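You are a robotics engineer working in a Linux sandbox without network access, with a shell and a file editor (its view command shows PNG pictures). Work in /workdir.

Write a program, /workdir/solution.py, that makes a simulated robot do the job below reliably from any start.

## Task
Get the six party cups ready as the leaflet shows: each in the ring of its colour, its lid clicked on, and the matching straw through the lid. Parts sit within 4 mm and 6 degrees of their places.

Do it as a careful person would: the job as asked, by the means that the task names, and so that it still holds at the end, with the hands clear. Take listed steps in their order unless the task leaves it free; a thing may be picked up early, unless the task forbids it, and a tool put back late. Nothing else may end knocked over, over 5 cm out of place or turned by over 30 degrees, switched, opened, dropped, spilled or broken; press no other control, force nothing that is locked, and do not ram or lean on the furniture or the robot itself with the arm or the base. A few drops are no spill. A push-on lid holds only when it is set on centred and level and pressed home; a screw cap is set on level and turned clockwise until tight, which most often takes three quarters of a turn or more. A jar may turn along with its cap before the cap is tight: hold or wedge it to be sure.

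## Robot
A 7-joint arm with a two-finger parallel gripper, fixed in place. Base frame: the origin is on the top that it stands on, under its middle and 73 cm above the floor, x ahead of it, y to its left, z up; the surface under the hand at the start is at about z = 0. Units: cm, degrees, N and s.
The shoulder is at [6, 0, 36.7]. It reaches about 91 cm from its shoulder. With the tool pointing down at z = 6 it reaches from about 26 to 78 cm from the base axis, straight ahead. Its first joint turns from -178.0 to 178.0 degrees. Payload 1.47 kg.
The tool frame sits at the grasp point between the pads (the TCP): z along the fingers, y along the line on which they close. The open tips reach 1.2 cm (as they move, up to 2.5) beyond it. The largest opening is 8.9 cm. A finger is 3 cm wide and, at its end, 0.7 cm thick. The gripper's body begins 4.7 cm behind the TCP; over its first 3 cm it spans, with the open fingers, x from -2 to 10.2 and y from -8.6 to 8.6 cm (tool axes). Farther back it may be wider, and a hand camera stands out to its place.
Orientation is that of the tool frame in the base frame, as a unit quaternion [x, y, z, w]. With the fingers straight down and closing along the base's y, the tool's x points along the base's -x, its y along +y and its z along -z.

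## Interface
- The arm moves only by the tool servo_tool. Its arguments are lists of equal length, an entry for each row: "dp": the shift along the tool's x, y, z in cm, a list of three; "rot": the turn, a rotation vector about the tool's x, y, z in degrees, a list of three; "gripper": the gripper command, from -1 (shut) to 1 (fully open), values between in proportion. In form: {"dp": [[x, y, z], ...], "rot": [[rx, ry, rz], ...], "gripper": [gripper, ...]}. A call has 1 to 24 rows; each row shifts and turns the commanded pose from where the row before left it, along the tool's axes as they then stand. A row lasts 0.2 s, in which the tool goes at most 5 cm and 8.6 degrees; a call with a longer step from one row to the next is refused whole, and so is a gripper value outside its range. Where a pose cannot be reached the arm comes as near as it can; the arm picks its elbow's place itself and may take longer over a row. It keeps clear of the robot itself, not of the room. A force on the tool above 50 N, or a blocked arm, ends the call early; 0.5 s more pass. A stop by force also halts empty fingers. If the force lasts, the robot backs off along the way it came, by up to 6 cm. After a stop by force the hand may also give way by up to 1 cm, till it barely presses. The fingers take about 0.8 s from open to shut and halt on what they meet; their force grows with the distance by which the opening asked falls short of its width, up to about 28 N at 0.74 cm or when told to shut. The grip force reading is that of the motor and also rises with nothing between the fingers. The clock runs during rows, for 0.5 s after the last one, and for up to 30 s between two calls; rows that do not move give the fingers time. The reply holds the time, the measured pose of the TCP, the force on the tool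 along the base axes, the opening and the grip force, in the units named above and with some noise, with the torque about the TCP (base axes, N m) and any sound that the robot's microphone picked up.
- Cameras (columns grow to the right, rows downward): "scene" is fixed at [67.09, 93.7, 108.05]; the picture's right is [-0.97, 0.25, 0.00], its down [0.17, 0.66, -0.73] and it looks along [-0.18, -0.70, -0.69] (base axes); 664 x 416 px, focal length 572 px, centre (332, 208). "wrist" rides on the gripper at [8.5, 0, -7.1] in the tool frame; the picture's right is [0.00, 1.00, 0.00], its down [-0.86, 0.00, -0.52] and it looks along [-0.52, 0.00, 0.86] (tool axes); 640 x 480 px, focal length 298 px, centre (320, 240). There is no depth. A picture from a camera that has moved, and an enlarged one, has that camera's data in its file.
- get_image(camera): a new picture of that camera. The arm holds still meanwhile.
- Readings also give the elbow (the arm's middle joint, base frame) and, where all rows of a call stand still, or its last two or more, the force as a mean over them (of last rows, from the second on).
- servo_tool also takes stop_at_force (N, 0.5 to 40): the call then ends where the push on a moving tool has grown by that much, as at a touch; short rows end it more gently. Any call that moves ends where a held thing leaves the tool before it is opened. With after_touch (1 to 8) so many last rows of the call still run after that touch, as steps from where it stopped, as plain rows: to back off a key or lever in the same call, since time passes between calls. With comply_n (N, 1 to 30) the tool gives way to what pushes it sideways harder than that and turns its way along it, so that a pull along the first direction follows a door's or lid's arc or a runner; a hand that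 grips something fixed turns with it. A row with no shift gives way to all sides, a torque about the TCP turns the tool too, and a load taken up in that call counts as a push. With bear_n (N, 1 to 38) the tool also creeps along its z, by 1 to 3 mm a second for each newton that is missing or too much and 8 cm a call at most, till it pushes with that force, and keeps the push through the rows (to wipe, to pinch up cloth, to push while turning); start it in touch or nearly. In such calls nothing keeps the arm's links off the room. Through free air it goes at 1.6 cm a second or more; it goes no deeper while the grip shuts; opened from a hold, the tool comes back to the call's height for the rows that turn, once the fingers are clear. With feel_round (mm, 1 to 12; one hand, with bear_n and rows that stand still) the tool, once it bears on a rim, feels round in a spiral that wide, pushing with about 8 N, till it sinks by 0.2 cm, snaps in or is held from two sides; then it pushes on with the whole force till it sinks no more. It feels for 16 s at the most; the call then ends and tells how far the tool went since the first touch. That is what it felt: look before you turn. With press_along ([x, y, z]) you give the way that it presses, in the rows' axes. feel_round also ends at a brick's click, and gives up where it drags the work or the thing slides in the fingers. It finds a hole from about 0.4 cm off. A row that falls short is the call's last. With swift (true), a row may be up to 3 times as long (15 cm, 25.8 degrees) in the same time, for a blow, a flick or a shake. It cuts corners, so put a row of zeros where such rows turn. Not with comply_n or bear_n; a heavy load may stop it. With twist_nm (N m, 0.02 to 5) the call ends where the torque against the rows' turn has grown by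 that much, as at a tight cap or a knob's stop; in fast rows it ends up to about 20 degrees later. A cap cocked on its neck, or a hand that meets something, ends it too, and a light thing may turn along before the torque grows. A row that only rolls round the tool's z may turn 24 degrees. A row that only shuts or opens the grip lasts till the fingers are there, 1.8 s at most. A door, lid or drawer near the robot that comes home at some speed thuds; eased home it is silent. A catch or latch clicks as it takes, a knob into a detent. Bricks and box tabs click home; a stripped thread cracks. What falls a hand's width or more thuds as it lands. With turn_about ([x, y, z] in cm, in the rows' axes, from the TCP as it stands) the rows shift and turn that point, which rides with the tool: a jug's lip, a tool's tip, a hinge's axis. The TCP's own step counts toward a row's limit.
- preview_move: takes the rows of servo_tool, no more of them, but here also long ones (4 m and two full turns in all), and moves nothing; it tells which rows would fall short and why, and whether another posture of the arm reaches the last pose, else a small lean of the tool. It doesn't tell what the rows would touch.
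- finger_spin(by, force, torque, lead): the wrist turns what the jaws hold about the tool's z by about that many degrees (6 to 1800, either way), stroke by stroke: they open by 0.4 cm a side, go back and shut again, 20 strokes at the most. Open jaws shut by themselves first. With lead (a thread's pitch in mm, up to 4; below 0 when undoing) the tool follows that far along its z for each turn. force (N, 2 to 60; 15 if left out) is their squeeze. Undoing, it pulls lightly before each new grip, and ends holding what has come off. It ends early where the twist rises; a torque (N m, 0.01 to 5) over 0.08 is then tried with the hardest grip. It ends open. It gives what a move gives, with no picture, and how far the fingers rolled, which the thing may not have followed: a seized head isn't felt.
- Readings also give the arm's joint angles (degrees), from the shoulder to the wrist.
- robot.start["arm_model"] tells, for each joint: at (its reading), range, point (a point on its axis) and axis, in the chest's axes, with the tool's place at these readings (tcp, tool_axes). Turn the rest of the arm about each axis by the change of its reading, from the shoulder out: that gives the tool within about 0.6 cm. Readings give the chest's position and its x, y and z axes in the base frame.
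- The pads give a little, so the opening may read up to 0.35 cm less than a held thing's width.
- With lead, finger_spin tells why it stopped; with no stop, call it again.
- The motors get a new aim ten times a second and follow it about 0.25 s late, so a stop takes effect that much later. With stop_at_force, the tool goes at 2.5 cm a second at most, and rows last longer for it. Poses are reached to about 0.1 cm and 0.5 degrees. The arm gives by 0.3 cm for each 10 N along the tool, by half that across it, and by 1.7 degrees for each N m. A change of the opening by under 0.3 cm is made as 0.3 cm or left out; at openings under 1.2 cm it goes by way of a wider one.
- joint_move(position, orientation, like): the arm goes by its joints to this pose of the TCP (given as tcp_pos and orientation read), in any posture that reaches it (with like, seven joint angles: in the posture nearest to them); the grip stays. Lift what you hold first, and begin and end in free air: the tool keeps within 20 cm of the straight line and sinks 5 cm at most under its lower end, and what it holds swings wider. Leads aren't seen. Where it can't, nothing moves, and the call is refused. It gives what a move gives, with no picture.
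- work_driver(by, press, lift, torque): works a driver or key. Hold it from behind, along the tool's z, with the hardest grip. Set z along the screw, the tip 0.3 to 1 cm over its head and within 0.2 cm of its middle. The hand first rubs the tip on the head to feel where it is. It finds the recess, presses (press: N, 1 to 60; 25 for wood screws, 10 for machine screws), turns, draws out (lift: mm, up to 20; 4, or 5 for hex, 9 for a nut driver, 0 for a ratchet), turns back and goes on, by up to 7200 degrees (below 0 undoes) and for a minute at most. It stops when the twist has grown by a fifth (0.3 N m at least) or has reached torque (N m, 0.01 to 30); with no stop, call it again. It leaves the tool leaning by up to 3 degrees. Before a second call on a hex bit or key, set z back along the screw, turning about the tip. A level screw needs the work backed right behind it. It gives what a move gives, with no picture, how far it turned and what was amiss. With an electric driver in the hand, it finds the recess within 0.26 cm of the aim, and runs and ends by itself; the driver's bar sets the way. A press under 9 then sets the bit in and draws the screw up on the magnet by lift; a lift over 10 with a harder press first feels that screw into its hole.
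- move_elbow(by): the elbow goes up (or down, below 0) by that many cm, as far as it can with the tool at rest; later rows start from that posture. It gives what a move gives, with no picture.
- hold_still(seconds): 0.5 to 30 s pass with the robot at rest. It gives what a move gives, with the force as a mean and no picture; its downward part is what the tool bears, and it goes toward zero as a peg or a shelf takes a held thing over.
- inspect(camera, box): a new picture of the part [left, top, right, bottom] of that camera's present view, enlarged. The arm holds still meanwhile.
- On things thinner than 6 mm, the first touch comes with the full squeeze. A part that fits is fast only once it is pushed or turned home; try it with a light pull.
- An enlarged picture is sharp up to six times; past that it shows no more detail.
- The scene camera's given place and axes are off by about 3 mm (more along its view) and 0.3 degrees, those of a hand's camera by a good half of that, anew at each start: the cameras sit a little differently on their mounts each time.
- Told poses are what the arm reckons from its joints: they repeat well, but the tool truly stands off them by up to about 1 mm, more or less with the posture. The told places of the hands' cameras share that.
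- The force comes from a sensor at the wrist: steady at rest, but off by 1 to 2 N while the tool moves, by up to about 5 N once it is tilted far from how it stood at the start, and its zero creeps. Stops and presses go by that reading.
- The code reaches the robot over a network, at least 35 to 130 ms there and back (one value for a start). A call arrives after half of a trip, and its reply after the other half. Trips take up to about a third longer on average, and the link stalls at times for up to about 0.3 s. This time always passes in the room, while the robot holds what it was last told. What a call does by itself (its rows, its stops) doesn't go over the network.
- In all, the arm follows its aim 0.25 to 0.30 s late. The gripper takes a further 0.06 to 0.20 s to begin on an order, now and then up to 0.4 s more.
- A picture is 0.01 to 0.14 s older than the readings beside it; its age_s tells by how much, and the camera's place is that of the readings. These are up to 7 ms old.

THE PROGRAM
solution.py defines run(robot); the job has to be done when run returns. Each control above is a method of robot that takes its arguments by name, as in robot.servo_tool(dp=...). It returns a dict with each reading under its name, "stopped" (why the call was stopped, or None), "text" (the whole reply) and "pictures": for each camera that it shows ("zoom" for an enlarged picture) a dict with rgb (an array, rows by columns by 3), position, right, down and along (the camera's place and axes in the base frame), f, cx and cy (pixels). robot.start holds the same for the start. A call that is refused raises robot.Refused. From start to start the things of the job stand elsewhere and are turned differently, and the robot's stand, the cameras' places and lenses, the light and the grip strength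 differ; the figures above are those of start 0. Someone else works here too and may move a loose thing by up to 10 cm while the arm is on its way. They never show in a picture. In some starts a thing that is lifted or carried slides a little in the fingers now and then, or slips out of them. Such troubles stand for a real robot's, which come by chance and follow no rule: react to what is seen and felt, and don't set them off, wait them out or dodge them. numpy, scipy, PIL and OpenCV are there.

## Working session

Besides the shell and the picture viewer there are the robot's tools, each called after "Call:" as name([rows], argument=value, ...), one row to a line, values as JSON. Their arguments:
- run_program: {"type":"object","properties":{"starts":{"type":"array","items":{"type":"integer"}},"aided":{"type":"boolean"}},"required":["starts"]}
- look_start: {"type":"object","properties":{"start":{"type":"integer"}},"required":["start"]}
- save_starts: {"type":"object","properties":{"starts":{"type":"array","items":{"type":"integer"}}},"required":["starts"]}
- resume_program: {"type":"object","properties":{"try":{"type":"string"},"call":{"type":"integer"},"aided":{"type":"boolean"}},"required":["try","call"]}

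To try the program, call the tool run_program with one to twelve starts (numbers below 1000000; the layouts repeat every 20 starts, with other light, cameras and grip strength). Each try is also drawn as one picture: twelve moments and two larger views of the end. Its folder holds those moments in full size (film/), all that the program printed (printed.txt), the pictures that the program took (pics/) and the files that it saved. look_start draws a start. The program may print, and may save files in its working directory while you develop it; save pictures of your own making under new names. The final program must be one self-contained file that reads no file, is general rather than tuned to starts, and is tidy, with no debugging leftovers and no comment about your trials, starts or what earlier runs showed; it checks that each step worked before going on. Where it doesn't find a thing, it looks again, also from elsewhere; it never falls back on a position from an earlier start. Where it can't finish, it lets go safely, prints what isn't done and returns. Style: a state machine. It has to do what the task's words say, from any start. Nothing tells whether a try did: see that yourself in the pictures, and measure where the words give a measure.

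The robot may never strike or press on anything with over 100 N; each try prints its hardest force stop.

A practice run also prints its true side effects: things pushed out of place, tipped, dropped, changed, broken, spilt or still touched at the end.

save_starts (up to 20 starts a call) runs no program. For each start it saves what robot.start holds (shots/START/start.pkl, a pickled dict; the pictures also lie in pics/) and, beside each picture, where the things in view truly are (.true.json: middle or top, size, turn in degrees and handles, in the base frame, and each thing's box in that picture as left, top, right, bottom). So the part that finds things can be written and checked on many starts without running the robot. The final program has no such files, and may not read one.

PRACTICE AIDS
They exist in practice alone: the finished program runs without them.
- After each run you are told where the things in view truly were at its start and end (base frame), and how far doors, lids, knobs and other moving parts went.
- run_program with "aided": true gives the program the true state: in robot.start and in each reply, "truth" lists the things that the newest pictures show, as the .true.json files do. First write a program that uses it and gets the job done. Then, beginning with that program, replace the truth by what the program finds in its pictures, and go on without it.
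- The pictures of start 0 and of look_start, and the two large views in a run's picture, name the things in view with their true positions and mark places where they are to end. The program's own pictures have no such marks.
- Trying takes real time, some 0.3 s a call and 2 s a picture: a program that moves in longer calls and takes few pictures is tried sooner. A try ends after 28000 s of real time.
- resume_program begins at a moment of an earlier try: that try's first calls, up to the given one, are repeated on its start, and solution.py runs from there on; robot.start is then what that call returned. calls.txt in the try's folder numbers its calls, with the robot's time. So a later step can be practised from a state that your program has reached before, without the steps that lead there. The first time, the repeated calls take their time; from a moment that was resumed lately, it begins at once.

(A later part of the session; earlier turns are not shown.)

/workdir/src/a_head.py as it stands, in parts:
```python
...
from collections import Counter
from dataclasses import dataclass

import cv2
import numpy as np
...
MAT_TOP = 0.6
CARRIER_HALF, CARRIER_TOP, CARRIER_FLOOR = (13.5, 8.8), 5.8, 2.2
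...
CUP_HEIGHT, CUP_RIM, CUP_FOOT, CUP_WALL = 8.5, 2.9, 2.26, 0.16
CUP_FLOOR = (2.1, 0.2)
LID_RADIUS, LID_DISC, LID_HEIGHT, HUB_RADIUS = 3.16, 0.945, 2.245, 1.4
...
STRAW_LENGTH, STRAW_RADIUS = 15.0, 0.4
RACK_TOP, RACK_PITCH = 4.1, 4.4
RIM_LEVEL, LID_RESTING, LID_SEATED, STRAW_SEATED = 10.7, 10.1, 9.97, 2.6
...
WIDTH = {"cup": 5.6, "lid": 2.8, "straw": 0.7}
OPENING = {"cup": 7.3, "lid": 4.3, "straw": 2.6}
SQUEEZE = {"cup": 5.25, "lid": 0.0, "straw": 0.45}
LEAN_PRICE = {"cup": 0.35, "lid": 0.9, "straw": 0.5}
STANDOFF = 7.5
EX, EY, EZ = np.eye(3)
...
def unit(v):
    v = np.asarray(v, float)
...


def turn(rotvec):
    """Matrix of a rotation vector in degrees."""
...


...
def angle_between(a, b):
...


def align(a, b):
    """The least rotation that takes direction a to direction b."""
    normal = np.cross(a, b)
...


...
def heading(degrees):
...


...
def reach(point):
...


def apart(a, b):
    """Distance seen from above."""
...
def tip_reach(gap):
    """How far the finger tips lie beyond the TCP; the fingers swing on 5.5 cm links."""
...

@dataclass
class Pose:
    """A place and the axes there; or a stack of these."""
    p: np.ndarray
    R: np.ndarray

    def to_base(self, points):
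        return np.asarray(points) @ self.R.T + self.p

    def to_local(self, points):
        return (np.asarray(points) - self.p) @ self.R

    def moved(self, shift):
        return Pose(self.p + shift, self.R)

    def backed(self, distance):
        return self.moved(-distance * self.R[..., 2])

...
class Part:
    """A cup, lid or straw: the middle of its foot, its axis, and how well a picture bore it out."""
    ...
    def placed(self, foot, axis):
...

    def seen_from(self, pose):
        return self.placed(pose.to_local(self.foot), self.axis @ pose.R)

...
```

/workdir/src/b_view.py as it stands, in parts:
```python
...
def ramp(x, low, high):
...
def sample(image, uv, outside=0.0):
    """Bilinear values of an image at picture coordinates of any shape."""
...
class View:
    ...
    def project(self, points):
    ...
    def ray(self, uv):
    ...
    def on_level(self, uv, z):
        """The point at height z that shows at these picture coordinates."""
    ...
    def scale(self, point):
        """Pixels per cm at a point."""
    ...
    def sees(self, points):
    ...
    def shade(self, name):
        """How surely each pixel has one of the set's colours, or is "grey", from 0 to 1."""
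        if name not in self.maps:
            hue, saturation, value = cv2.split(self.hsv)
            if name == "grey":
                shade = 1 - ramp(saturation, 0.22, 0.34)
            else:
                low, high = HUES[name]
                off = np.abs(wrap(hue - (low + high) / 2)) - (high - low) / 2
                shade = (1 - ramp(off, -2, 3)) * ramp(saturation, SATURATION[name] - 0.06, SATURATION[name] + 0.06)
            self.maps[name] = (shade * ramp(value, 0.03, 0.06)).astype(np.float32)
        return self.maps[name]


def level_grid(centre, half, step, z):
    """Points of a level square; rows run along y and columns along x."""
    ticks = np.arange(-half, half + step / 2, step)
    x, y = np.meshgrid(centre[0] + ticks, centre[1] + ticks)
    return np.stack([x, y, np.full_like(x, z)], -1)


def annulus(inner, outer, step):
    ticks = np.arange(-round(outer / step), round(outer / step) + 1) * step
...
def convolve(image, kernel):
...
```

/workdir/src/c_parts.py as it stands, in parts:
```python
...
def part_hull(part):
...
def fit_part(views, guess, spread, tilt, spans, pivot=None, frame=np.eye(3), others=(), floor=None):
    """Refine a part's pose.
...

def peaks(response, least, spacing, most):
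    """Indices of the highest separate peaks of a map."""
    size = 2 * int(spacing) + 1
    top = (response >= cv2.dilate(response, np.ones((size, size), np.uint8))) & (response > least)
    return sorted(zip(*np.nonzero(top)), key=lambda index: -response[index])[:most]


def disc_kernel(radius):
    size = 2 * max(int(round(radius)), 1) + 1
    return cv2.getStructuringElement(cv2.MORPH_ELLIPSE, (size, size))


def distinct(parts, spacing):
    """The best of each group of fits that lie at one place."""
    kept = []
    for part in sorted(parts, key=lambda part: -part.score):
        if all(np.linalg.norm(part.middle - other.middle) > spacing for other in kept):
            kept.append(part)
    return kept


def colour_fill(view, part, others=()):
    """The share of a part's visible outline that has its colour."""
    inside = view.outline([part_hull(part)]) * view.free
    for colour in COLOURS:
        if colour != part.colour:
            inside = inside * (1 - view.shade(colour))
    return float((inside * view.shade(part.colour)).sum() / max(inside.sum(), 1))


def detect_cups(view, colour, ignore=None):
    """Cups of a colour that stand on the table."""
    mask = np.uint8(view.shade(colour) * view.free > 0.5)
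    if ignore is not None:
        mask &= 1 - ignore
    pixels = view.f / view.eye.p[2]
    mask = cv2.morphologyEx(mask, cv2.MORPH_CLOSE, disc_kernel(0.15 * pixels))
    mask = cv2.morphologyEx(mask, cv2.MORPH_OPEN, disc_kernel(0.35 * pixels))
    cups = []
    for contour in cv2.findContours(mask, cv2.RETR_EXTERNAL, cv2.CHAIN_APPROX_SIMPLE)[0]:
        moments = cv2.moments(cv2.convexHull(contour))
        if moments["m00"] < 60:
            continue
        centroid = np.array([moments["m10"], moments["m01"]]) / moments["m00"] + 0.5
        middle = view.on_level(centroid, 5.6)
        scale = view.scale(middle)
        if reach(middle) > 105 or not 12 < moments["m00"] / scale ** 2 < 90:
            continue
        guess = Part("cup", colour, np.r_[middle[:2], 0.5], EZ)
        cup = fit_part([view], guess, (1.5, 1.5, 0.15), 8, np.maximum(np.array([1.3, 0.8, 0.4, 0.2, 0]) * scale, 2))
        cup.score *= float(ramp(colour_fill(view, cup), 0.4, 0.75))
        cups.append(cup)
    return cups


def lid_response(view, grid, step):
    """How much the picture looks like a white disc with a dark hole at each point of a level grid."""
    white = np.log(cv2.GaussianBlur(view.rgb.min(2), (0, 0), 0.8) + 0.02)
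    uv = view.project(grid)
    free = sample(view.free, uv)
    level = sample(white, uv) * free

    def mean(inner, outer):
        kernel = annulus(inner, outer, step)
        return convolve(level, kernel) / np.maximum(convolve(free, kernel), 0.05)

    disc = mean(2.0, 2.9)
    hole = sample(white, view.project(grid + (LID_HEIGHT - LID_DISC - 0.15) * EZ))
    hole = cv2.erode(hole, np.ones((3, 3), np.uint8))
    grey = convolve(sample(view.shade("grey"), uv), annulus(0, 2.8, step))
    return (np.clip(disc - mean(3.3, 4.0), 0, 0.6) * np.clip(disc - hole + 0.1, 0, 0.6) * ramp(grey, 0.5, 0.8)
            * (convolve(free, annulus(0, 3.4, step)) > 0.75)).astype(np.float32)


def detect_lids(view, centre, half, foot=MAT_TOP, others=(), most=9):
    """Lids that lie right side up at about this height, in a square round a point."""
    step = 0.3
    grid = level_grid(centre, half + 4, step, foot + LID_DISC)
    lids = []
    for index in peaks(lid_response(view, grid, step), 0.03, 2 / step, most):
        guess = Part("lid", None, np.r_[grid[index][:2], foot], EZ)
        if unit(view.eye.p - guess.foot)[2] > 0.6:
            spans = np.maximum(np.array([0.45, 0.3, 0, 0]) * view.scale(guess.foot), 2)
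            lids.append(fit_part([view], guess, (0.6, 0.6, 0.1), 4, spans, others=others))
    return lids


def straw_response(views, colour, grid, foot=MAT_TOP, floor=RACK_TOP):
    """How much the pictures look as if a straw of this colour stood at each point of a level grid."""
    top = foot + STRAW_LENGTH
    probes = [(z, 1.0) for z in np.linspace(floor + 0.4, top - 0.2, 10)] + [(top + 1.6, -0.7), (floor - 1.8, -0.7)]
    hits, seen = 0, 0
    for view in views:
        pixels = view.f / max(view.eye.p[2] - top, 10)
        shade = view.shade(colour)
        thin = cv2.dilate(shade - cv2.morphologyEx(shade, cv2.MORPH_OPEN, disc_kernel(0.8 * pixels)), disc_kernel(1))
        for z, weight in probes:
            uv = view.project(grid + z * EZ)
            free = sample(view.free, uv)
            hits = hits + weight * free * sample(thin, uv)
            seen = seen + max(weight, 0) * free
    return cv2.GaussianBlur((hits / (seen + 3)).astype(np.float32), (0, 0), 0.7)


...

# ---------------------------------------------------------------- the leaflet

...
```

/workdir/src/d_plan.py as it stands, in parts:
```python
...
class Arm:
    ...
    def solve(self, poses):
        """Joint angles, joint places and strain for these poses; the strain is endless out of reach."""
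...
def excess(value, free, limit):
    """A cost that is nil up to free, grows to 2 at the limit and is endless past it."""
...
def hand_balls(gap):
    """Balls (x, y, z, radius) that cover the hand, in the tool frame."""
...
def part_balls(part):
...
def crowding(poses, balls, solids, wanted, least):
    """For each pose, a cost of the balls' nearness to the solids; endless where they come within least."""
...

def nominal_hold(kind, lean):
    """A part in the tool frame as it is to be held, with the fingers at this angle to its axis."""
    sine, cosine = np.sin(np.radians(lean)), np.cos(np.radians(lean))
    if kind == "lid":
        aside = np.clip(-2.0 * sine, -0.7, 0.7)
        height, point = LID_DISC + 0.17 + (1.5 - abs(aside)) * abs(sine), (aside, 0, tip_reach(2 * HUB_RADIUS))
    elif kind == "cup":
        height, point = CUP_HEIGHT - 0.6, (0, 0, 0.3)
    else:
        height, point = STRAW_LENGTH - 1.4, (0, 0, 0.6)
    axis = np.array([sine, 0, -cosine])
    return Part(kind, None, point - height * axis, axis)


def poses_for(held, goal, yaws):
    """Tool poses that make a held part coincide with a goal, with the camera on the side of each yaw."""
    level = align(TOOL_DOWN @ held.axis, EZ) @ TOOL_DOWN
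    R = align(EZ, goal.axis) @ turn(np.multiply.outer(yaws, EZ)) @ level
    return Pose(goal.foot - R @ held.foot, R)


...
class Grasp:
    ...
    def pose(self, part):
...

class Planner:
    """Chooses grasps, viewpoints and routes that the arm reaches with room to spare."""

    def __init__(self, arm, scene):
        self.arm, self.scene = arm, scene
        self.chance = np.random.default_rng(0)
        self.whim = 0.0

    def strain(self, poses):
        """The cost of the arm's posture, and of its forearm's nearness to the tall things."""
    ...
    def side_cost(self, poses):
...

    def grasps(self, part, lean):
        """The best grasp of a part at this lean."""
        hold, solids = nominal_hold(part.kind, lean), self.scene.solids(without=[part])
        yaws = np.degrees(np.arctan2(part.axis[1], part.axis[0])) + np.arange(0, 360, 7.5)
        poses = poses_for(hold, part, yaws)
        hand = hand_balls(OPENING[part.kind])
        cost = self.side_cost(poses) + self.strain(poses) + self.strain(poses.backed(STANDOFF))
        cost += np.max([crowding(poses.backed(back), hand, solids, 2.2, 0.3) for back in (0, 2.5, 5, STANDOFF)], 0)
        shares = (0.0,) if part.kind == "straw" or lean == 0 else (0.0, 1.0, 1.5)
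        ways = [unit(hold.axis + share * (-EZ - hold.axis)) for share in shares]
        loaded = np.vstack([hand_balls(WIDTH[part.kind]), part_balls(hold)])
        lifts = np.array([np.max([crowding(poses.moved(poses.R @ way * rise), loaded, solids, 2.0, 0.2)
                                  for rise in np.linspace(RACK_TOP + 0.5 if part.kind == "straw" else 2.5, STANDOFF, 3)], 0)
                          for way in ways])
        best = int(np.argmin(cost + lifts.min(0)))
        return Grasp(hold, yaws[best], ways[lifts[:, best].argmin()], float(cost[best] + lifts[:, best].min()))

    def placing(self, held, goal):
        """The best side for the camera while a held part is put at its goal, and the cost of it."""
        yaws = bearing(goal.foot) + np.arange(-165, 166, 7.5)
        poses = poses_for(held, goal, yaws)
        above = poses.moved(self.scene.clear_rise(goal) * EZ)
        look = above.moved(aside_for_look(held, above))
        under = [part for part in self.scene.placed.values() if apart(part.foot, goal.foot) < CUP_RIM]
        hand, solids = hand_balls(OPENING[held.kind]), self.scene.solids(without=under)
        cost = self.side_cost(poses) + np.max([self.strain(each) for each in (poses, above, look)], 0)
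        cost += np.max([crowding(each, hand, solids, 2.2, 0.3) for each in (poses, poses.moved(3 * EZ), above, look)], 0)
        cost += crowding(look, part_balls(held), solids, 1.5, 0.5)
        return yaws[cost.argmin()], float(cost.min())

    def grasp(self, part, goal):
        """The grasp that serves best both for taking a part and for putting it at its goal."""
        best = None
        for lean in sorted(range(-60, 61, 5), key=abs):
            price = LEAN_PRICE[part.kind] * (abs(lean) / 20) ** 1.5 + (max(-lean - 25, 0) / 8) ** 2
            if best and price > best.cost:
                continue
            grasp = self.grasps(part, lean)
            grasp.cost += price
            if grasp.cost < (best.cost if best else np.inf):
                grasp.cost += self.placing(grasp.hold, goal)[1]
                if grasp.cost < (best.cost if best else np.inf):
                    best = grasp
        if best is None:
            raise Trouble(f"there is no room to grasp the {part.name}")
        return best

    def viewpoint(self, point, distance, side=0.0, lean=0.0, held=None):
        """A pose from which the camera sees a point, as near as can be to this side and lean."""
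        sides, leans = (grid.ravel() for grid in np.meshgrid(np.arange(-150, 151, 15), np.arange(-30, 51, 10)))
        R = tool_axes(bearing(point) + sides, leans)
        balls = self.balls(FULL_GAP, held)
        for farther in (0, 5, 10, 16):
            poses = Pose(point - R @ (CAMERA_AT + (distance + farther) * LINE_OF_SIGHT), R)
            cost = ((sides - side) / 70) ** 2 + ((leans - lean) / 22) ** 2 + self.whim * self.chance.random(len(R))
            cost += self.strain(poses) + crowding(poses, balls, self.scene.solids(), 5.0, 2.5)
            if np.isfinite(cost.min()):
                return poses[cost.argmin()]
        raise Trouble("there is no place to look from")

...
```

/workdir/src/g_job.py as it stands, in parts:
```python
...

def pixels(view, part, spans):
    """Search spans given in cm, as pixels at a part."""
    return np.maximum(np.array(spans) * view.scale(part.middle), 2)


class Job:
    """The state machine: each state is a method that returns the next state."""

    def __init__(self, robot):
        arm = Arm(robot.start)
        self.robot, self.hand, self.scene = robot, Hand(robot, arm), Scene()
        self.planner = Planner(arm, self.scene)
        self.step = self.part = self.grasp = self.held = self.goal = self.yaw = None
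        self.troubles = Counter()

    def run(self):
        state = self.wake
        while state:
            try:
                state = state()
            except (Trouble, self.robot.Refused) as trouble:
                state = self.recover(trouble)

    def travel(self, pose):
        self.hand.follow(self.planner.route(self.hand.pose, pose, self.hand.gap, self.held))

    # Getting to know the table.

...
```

```bash
cd /workdir && cp -r src src_w3 && python3 - <<'E'
def sub(p, old, new, cnt=1):
    s=open(p).read(); assert old in s, (p, old); open(p,'w').write(s.replace(old,new,cnt))
def between(p, a, b, new):
    s=open(p).read(); i=s.index(a); j=s.index(b,i) if b else len(s); open(p,'w').write(s[:i]+new+s[j:])
A,B,C,D,E,F,G=['src/'+n for n in ('a_head.py','b_view.py','c_parts.py','d_plan.py','e_scene.py','f_hand.py','g_job.py')]
sub(A,"CUP_FLOOR = (2.1, 0.2)","CUP_FLOOR = (2.19, 0.4)")
sub(A,"from dataclasses import dataclass\n","from dataclasses import dataclass\nfrom itertools import combinations\n")
sub(A,'SQUEEZE = {"cup": 5.25, "lid": 0.0, "straw": 0.45}','SQUEEZE = {"cup": 5.25, "lid": 0.0}')
sub(A,'''    def seen_from(self, pose):''','''    def swung(self, point, rotvec):
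        R = turn(rotvec)
        return self.placed(point + R @ (self.foot - point), R @ self.axis)

    def flipped(self):
        return self.placed(self.top, -self.axis)

    def seen_from(self, pose):''')
sub(B,'''            self.maps[name] = (shade * ramp(value, 0.03, 0.06)).astype(np.float32)
        return self.maps[name]
''','''            self.maps[name] = (shade * ramp(value, 0.03, 0.06)).astype(np.float32)
        return self.maps[name]

    def streaks(self, colour, width):
        """What has a colour and is narrower than this many pixels."""
        return cv2.morphologyEx(self.shade(colour), cv2.MORPH_TOPHAT, disc_kernel(width / 2))


def disc_kernel(radius):
    size = 2 * max(int(round(radius)), 1) + 1
    return cv2.getStructuringElement(cv2.MORPH_ELLIPSE, (size, size))
''')
between(C,'def disc_kernel','def distinct','')
sub(C,'''def peaks(response''','''def pixels(view, part, spans):
    """Search spans given in cm, as pixels at a part."""
    return np.maximum(np.array(spans) * view.scale(part.middle), 2)


def fit_held(view, guess, **hiding):
    """How a part sits in the fingers, where it may have swung or slid."""
    tool = view.tool
    grip = tool.to_base(1.2 * EZ)

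    def refit(part):
        pivot = float(np.clip((grip - part.foot) @ part.axis, 0, part.length))
        return fit_part([view], part, (0.4, 0.15, 0.4), 4, pixels(view, part, (0.6, 0.35, 0.2, 0, 0)), pivot, tool.R, **hiding)

    def better(best, starts):
        rival = max(map(refit, starts), key=lambda part: part.score)
        return refit(rival) if rival.score > best.score + 0.06 else best

    best = refit(guess)
    step, count = (4, 12) if guess.kind == "straw" else (10, 3)
    best = better(best, [guess.swung(grip, k * step * tool.R[:, 1]) for k in range(-count, count + 1) if k])
    sideways = unit(np.cross(best.axis, tool.R[:, 1]))
    slides = [best.placed(best.foot + k * way, best.axis) for k in (-1.6, -0.8, 0.8, 1.6) for way in (best.axis, sideways)]
    return better(best, slides + [best.swung(grip, k * step * sideways) for k in (-1, 1)])


def peaks(response''')
between(C,'def detect_cups','def lid_response','''def blobs(view, colour, thickness, ignore=None):
    """The middle and the area of each patch of a colour that is thicker than this, in pixels."""
    mask = np.uint8(view.shade(colour) * view.free > 0.5)
    if ignore is not None:
        mask &= 1 - ignore
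    mask = cv2.morphologyEx(mask, cv2.MORPH_CLOSE, disc_kernel(0.15 * view.f / view.eye.p[2]))
    mask = cv2.morphologyEx(mask, cv2.MORPH_OPEN, disc_kernel(thickness / 2))
    moments = [cv2.moments(cv2.convexHull(c)) for c in cv2.findContours(mask, cv2.RETR_EXTERNAL, cv2.CHAIN_APPROX_SIMPLE)[0]]
    return [(np.array([m["m10"], m["m01"]]) / m["m00"] + 0.5, m["m00"]) for m in moments if m["m00"] > 60]


def detect_cups(view, colour, ignore=None):
    """Cups of a colour that stand on the table."""
    cups = []
    for centroid, area in blobs(view, colour, 0.7 * view.f / view.eye.p[2], ignore):
        middle = view.on_level(centroid, 5.6)
        if reach(middle) < 105 and 12 < area / view.scale(middle) ** 2 < 90:
            guess = Part("cup", colour, np.r_[middle[:2], 0.5], EZ)
            cup = fit_part([view], guess, (1.5, 1.5, 0.15), 8, pixels(view, guess, (1.3, 0.8, 0.4, 0.2, 0)))
            cup.score *= float(ramp(colour_fill(view, cup), 0.4, 0.75))
            cups.append(cup)
    return cups


''')
sub(C,'def colour_fill(view, part, others=()):','def colour_fill(view, part):')
sub(C,'''            spans = np.maximum(np.array([0.45, 0.3, 0, 0]) * view.scale(guess.foot), 2)
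            lids.append(fit_part([view], guess, (0.6, 0.6, 0.1), 4, spans, others=others))''','''            lids.append(fit_part([view], guess, (0.6, 0.6, 0.1), 4, pixels(view, guess, (0.45, 0.3, 0, 0)), others=others))''')
sub(C,'''        pixels = view.f / max(view.eye.p[2] - top, 10)
        shade = view.shade(colour)
        thin = cv2.dilate(shade - cv2.morphologyEx(shade, cv2.MORPH_OPEN, disc_kernel(0.8 * pixels)), disc_kernel(1))
''','''        thin = cv2.dilate(view.streaks(colour, 1.6 * view.f / max(view.eye.p[2] - top, 10)), disc_kernel(1))
''')
sub(C,'''# ---------------------------------------------------------------- the leaflet''','''# ---------------------------------------------------------------- parts that lie anyhow

def on_table(point):
    return reach(point) < 100 and -1.0 < point[2] < 20


def fit_anyhow(views, guesses, others):
    """The best of some guesses at a part, fitted to those pictures that show it."""
    fits = []
    for guess in guesses:
        showing = [view for view in views if view.sees(part_hull(guess)).mean() > 0.5]
        if len(showing) > 1:
            near = [other for other in others if apart(other.middle, guess.middle) < 16]
            rough = fit_part(showing, guess, 1.0, 12, pixels(showing[0], guess, (1.2, 0.8, 0.5, 0.3)), others=near)
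            fits.append(fit_part(showing, rough, 0.5, 6, pixels(showing[0], guess, (0.4, 0.25, 0, 0)), others=near))
            if guess.colour:
                fits[-1].score *= float(ramp(np.median([colour_fill(view, fits[-1]) for view in showing]), 0.3, 0.65))
    return [max(fits, key=lambda part: part.score)] if fits else []


def find_cups(views, colour, others):
    """Cups of a colour in any pose, from where the lines of sight to its patches cross."""
    sights = [(view, unit(view.ray(centroid))) for view in views
              for centroid, _ in blobs(view, colour, 1.6 * view.f / view.eye.p[2])]
    crossings = []
    for (one, a), (other, b) in combinations(sights, 2):
        if one is not other and angle_between(a, b) > 8:
            s, t = np.linalg.lstsq(np.c_[a, -b], other.eye.p - one.eye.p, rcond=None)[0]
            ends = np.array([one.eye.p + s * a, other.eye.p + t * b])
            miss = np.linalg.norm(ends[0] - ends[1])
            if miss < 2.5 and on_table(ends.mean(0)):
                crossings.append(Part("cup", colour, ends.mean(0) - CUP_HEIGHT / 2 * EZ, EZ, -miss))
    axes = np.array([EZ, -EZ] + [np.cos(rise) * heading(yaw) + np.sin(rise) * EZ
                                 for rise in (-0.5, 0.08, 0.6, 1.1) for yaw in range(0, 360, 15)])
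    cups = []
    for crossing in distinct(crossings, 1.5)[:8]:
        guesses = [crossing.placed(crossing.middle - CUP_HEIGHT / 2 * axis, axis) for axis in axes]
        hulls = crossing.middle + 0.9 * (np.array([part_hull(guess) for guess in guesses]) - crossing.middle)
        cover = sum(sample(view.shade(colour), view.project(hulls)).mean(1) for view in views)
        best = [guesses[index] for index in np.argsort(-cover)[:2]]
        cups += fit_anyhow(views, best + [best[0].flipped(), crossing], others)
    return cups


def find_straws(views, colour, others):
    """Straws of a colour in any pose, from where the planes of sight to its streaks cross."""
    streaks = {view: view.streaks(colour, 2.2 * view.f / view.eye.p[2]) * view.free for view in views}
    planes = []
    for view, streak in streaks.items():
        count, labels, stats, _ = cv2.connectedComponentsWithStats(np.uint8(streak > 0.4))
        for label in 1 + np.argsort(-stats[1:, cv2.CC_STAT_AREA])[:5]:
            line = cv2.fitLine(np.float32(np.argwhere(labels == label)[:, ::-1] + 0.5), cv2.DIST_WELSCH, 3, 0.01, 0.01).ravel()
            planes.append((view, unit(np.cross(view.ray(line[2:]), view.ray(line[2:] + 20 * line[:2])))))
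    ticks, window = np.arange(-60, 60, 0.25), np.ones(int(4 * STRAW_LENGTH))
    guesses = []
    for (one, a), (other, b) in combinations(planes, 2):
        axis = np.cross(a, b)
        if one is not other and np.linalg.norm(axis) > 0.15:
            axis = unit(axis) * np.sign(axis[2])
            point = np.linalg.solve([a, b, axis], [a @ one.eye.p, b @ other.eye.p, axis @ one.on_level(one.centre, 0)])
            cover = sum(sample(streak, view.project(point + np.outer(ticks, axis))) for view, streak in streaks.items())
            sums = np.convolve(cover, window, "valid")
            guesses.append(Part("straw", colour, point + ticks[sums.argmax()] * axis, axis, sums.max()))
    guesses = distinct([guess for guess in guesses if on_table(guess.foot) and on_table(guess.middle)], 1.0)[:3]
    return [straw for guess in guesses for straw in fit_anyhow(views, [guess], others)]


def find_lids(views, centre, half, others):
    """Lids on the table, on the carrier or on its cups, either side up."""
    guesses = []
    for foot in (MAT_TOP, 3.0, CARRIER_TOP, 8.2, RIM_LEVEL, RIM_LEVEL + 2):
        grid = level_grid(centre, half, 0.4, foot + LID_DISC)
        responses = np.sort([lid_response(view, grid, 0.4) for view in views], 0)
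        response = cv2.dilate(responses[-1], disc_kernel(1)) * cv2.dilate(responses[-2], disc_kernel(1))
        response = cv2.GaussianBlur(np.sqrt(response), (0, 0), 1)
        guesses += [Part("lid", None, grid[index] - LID_DISC * EZ, EZ, response[index]) for index in peaks(response, 0.01, 5, 12)]
    known = [other for other in others if other.kind == "lid"]
    guesses = [guess for guess in guesses if all(np.linalg.norm(guess.foot - lid.foot) > 2.8 for lid in known)]
    return [lid for guess in distinct(guesses, 2.0)[:8] for lid in fit_anyhow(views, [guess, guess.flipped()], others)
            if all(np.linalg.norm(lid.foot - other.foot) > 1.5 for other in known)]


# ---------------------------------------------------------------- the leaflet''')

# planner
between(D,'def nominal_hold','def poses_for','''def nominal_hold(kind, lean, lying=False):
    """A part in the tool frame as it is to be held, with the fingers at this angle to its axis.

    A straw that lies on something is taken with the pads' lowest corner.
    """
    sine, cosine = np.sin(np.radians(lean)), np.cos(np.radians(lean))
    if kind == "lid":
        aside = np.clip(-2.0 * sine, -0.7, 0.7)
        height, point = LID_DISC + 0.17 + (1.5 - abs(aside)) * abs(sine), (aside, 0, tip_reach(2 * HUB_RADIUS))
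    elif kind == "cup":
        height, point = CUP_HEIGHT - 0.6, (0, 0, 0.3)
    elif lying:
        corner = np.array([1.5 * np.sign(lean), 0, tip_reach(2 * STRAW_RADIUS)])
        height, point = STRAW_LENGTH - 1.2, corner - STRAW_RADIUS * np.sign(lean) * np.array([cosine, 0, sine])
    else:
        height, point = STRAW_LENGTH - 1.4, (0, 0, 0.6)
    axis = np.array([sine, 0, -cosine])
    return Part(kind, None, point - height * axis, axis)


''')
between(D,'@dataclass\nclass Grasp','class Planner','''@dataclass
class Grasp:
    """How to take a part: the hold, the tool's pose, the way out, and whether the tips go down to what it lies on."""
    part: Part
    hold: Part
    pose: Pose
    way_out: np.ndarray
    grounded: bool
    cost: float

    def follow(self, seen):
        """Adapt to a better measure of the part's pose."""
        R = align(self.pose.R @ self.hold.axis, seen.axis) @ self.pose.R
        self.pose = Pose(seen.foot - R @ self.hold.foot, R)


''')
between(D,'    def grasps(self, part, lean)','    def placing','''    def grasp_at(self, part, lean, grounded, solids):
        """The best grasp of a part at this lean."""
        hold = nominal_hold(part.kind, lean, grounded)
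        yaws = np.degrees(np.arctan2(part.axis[1], part.axis[0])) + np.arange(0, 360, 7.5)
        poses = poses_for(hold, part, yaws)
        hand, checked = hand_balls(OPENING[part.kind]), poses.moved(0.7 * grounded * EZ)
        cost = np.max([crowding(checked.backed(back), hand, solids, 2.2, 0.3) for back in (0, 2.5, 5, STANDOFF)], 0)
        if part.tilt > 60:
            cost += excess(np.abs(poses.R[:, 2, 1]), 0.0, 0.2 if grounded else 0.7)
        if not np.isfinite(cost.min()):
            return None
        cost += self.side_cost(poses) + self.strain(poses) + self.strain(poses.backed(STANDOFF))
        up, racked = part.axis if part.tilt < 25 else EZ, part.kind == "straw" and part.tilt < 25
        ways = [unit(up - share * (poses.R[..., 2] + up)) for share in ((0.0,) if racked or lean == 0 else (0.0, 1.0, 1.5))]
        loaded = np.vstack([hand_balls(WIDTH[part.kind]), part_balls(hold)])
        lifts = np.array([np.max([crowding(poses.moved(way * rise), loaded, solids, 2.0, 0.2)
                                  for rise in np.linspace(RACK_TOP + 0.5 if racked else 2.5, STANDOFF, 3)], 0) for way in ways])
        best = int(np.argmin(cost + lifts.min(0)))
        return Grasp(part, hold, poses[best], ways[lifts[:, best].argmin()][best], grounded, float(cost[best] + lifts[:, best].min()))

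''')
between(D,'    def grasp(self, part, goal)','    def viewpoint','''    def grasp(self, part, goal):
        """The grasp that serves best both for taking a part and for putting it at its goal, if there is one."""
        solids, fallen = self.scene.solids(without=[part]), part.tilt > 25
        manners = [(part, False)]
        if part.kind == "straw" and fallen:
            manners = [(end, grounded) for end in (part, part.flipped()) for grounded in (False, True)]
        best = None
        for lean in sorted(range(-90, 91, 5) if fallen else range(-60, 61, 5), key=abs):
            for end, grounded in manners:
                price = LEAN_PRICE[part.kind] * (abs(lean) / 20) ** 1.5 + (max(-lean - 25 - 25 * fallen, 0) / 8) ** 2 + grounded
                grasp = None if best and price > best.cost else self.grasp_at(end, lean, grounded, solids)
                if grasp and grasp.cost + price < (best.cost if best else np.inf):
                    grasp.cost += price + self.placing(grasp.hold, goal)[1]
                    if grasp.cost < (best.cost if best else np.inf):
                        best = grasp
        return best

''')
E
grep -n "pixels" src/c_parts.py | head -20
```

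```text
111:def pixels(view, part, spans):
112:    """Search spans given in cm, as pixels at a part."""
123:        return fit_part([view], part, (0.4, 0.15, 0.4), 4, pixels(view, part, (0.6, 0.35, 0.2, 0, 0)), pivot, tool.R, **hiding)
163:    """The middle and the area of each patch of a colour that is thicker than this, in pixels."""
180:            cup = fit_part([view], guess, (1.5, 1.5, 0.15), 8, pixels(view, guess, (1.3, 0.8, 0.4, 0.2, 0)))
213:            lids.append(fit_part([view], guess, (0.6, 0.6, 0.1), 4, pixels(view, guess, (0.45, 0.3, 0, 0)), others=others))
266:            rough = fit_part(showing, guess, 1.0, 12, pixels(showing[0], guess, (1.2, 0.8, 0.5, 0.3)), others=near)
267:            fits.append(fit_part(showing, rough, 0.5, 6, pixels(showing[0], guess, (0.4, 0.25, 0, 0)), others=near))
```

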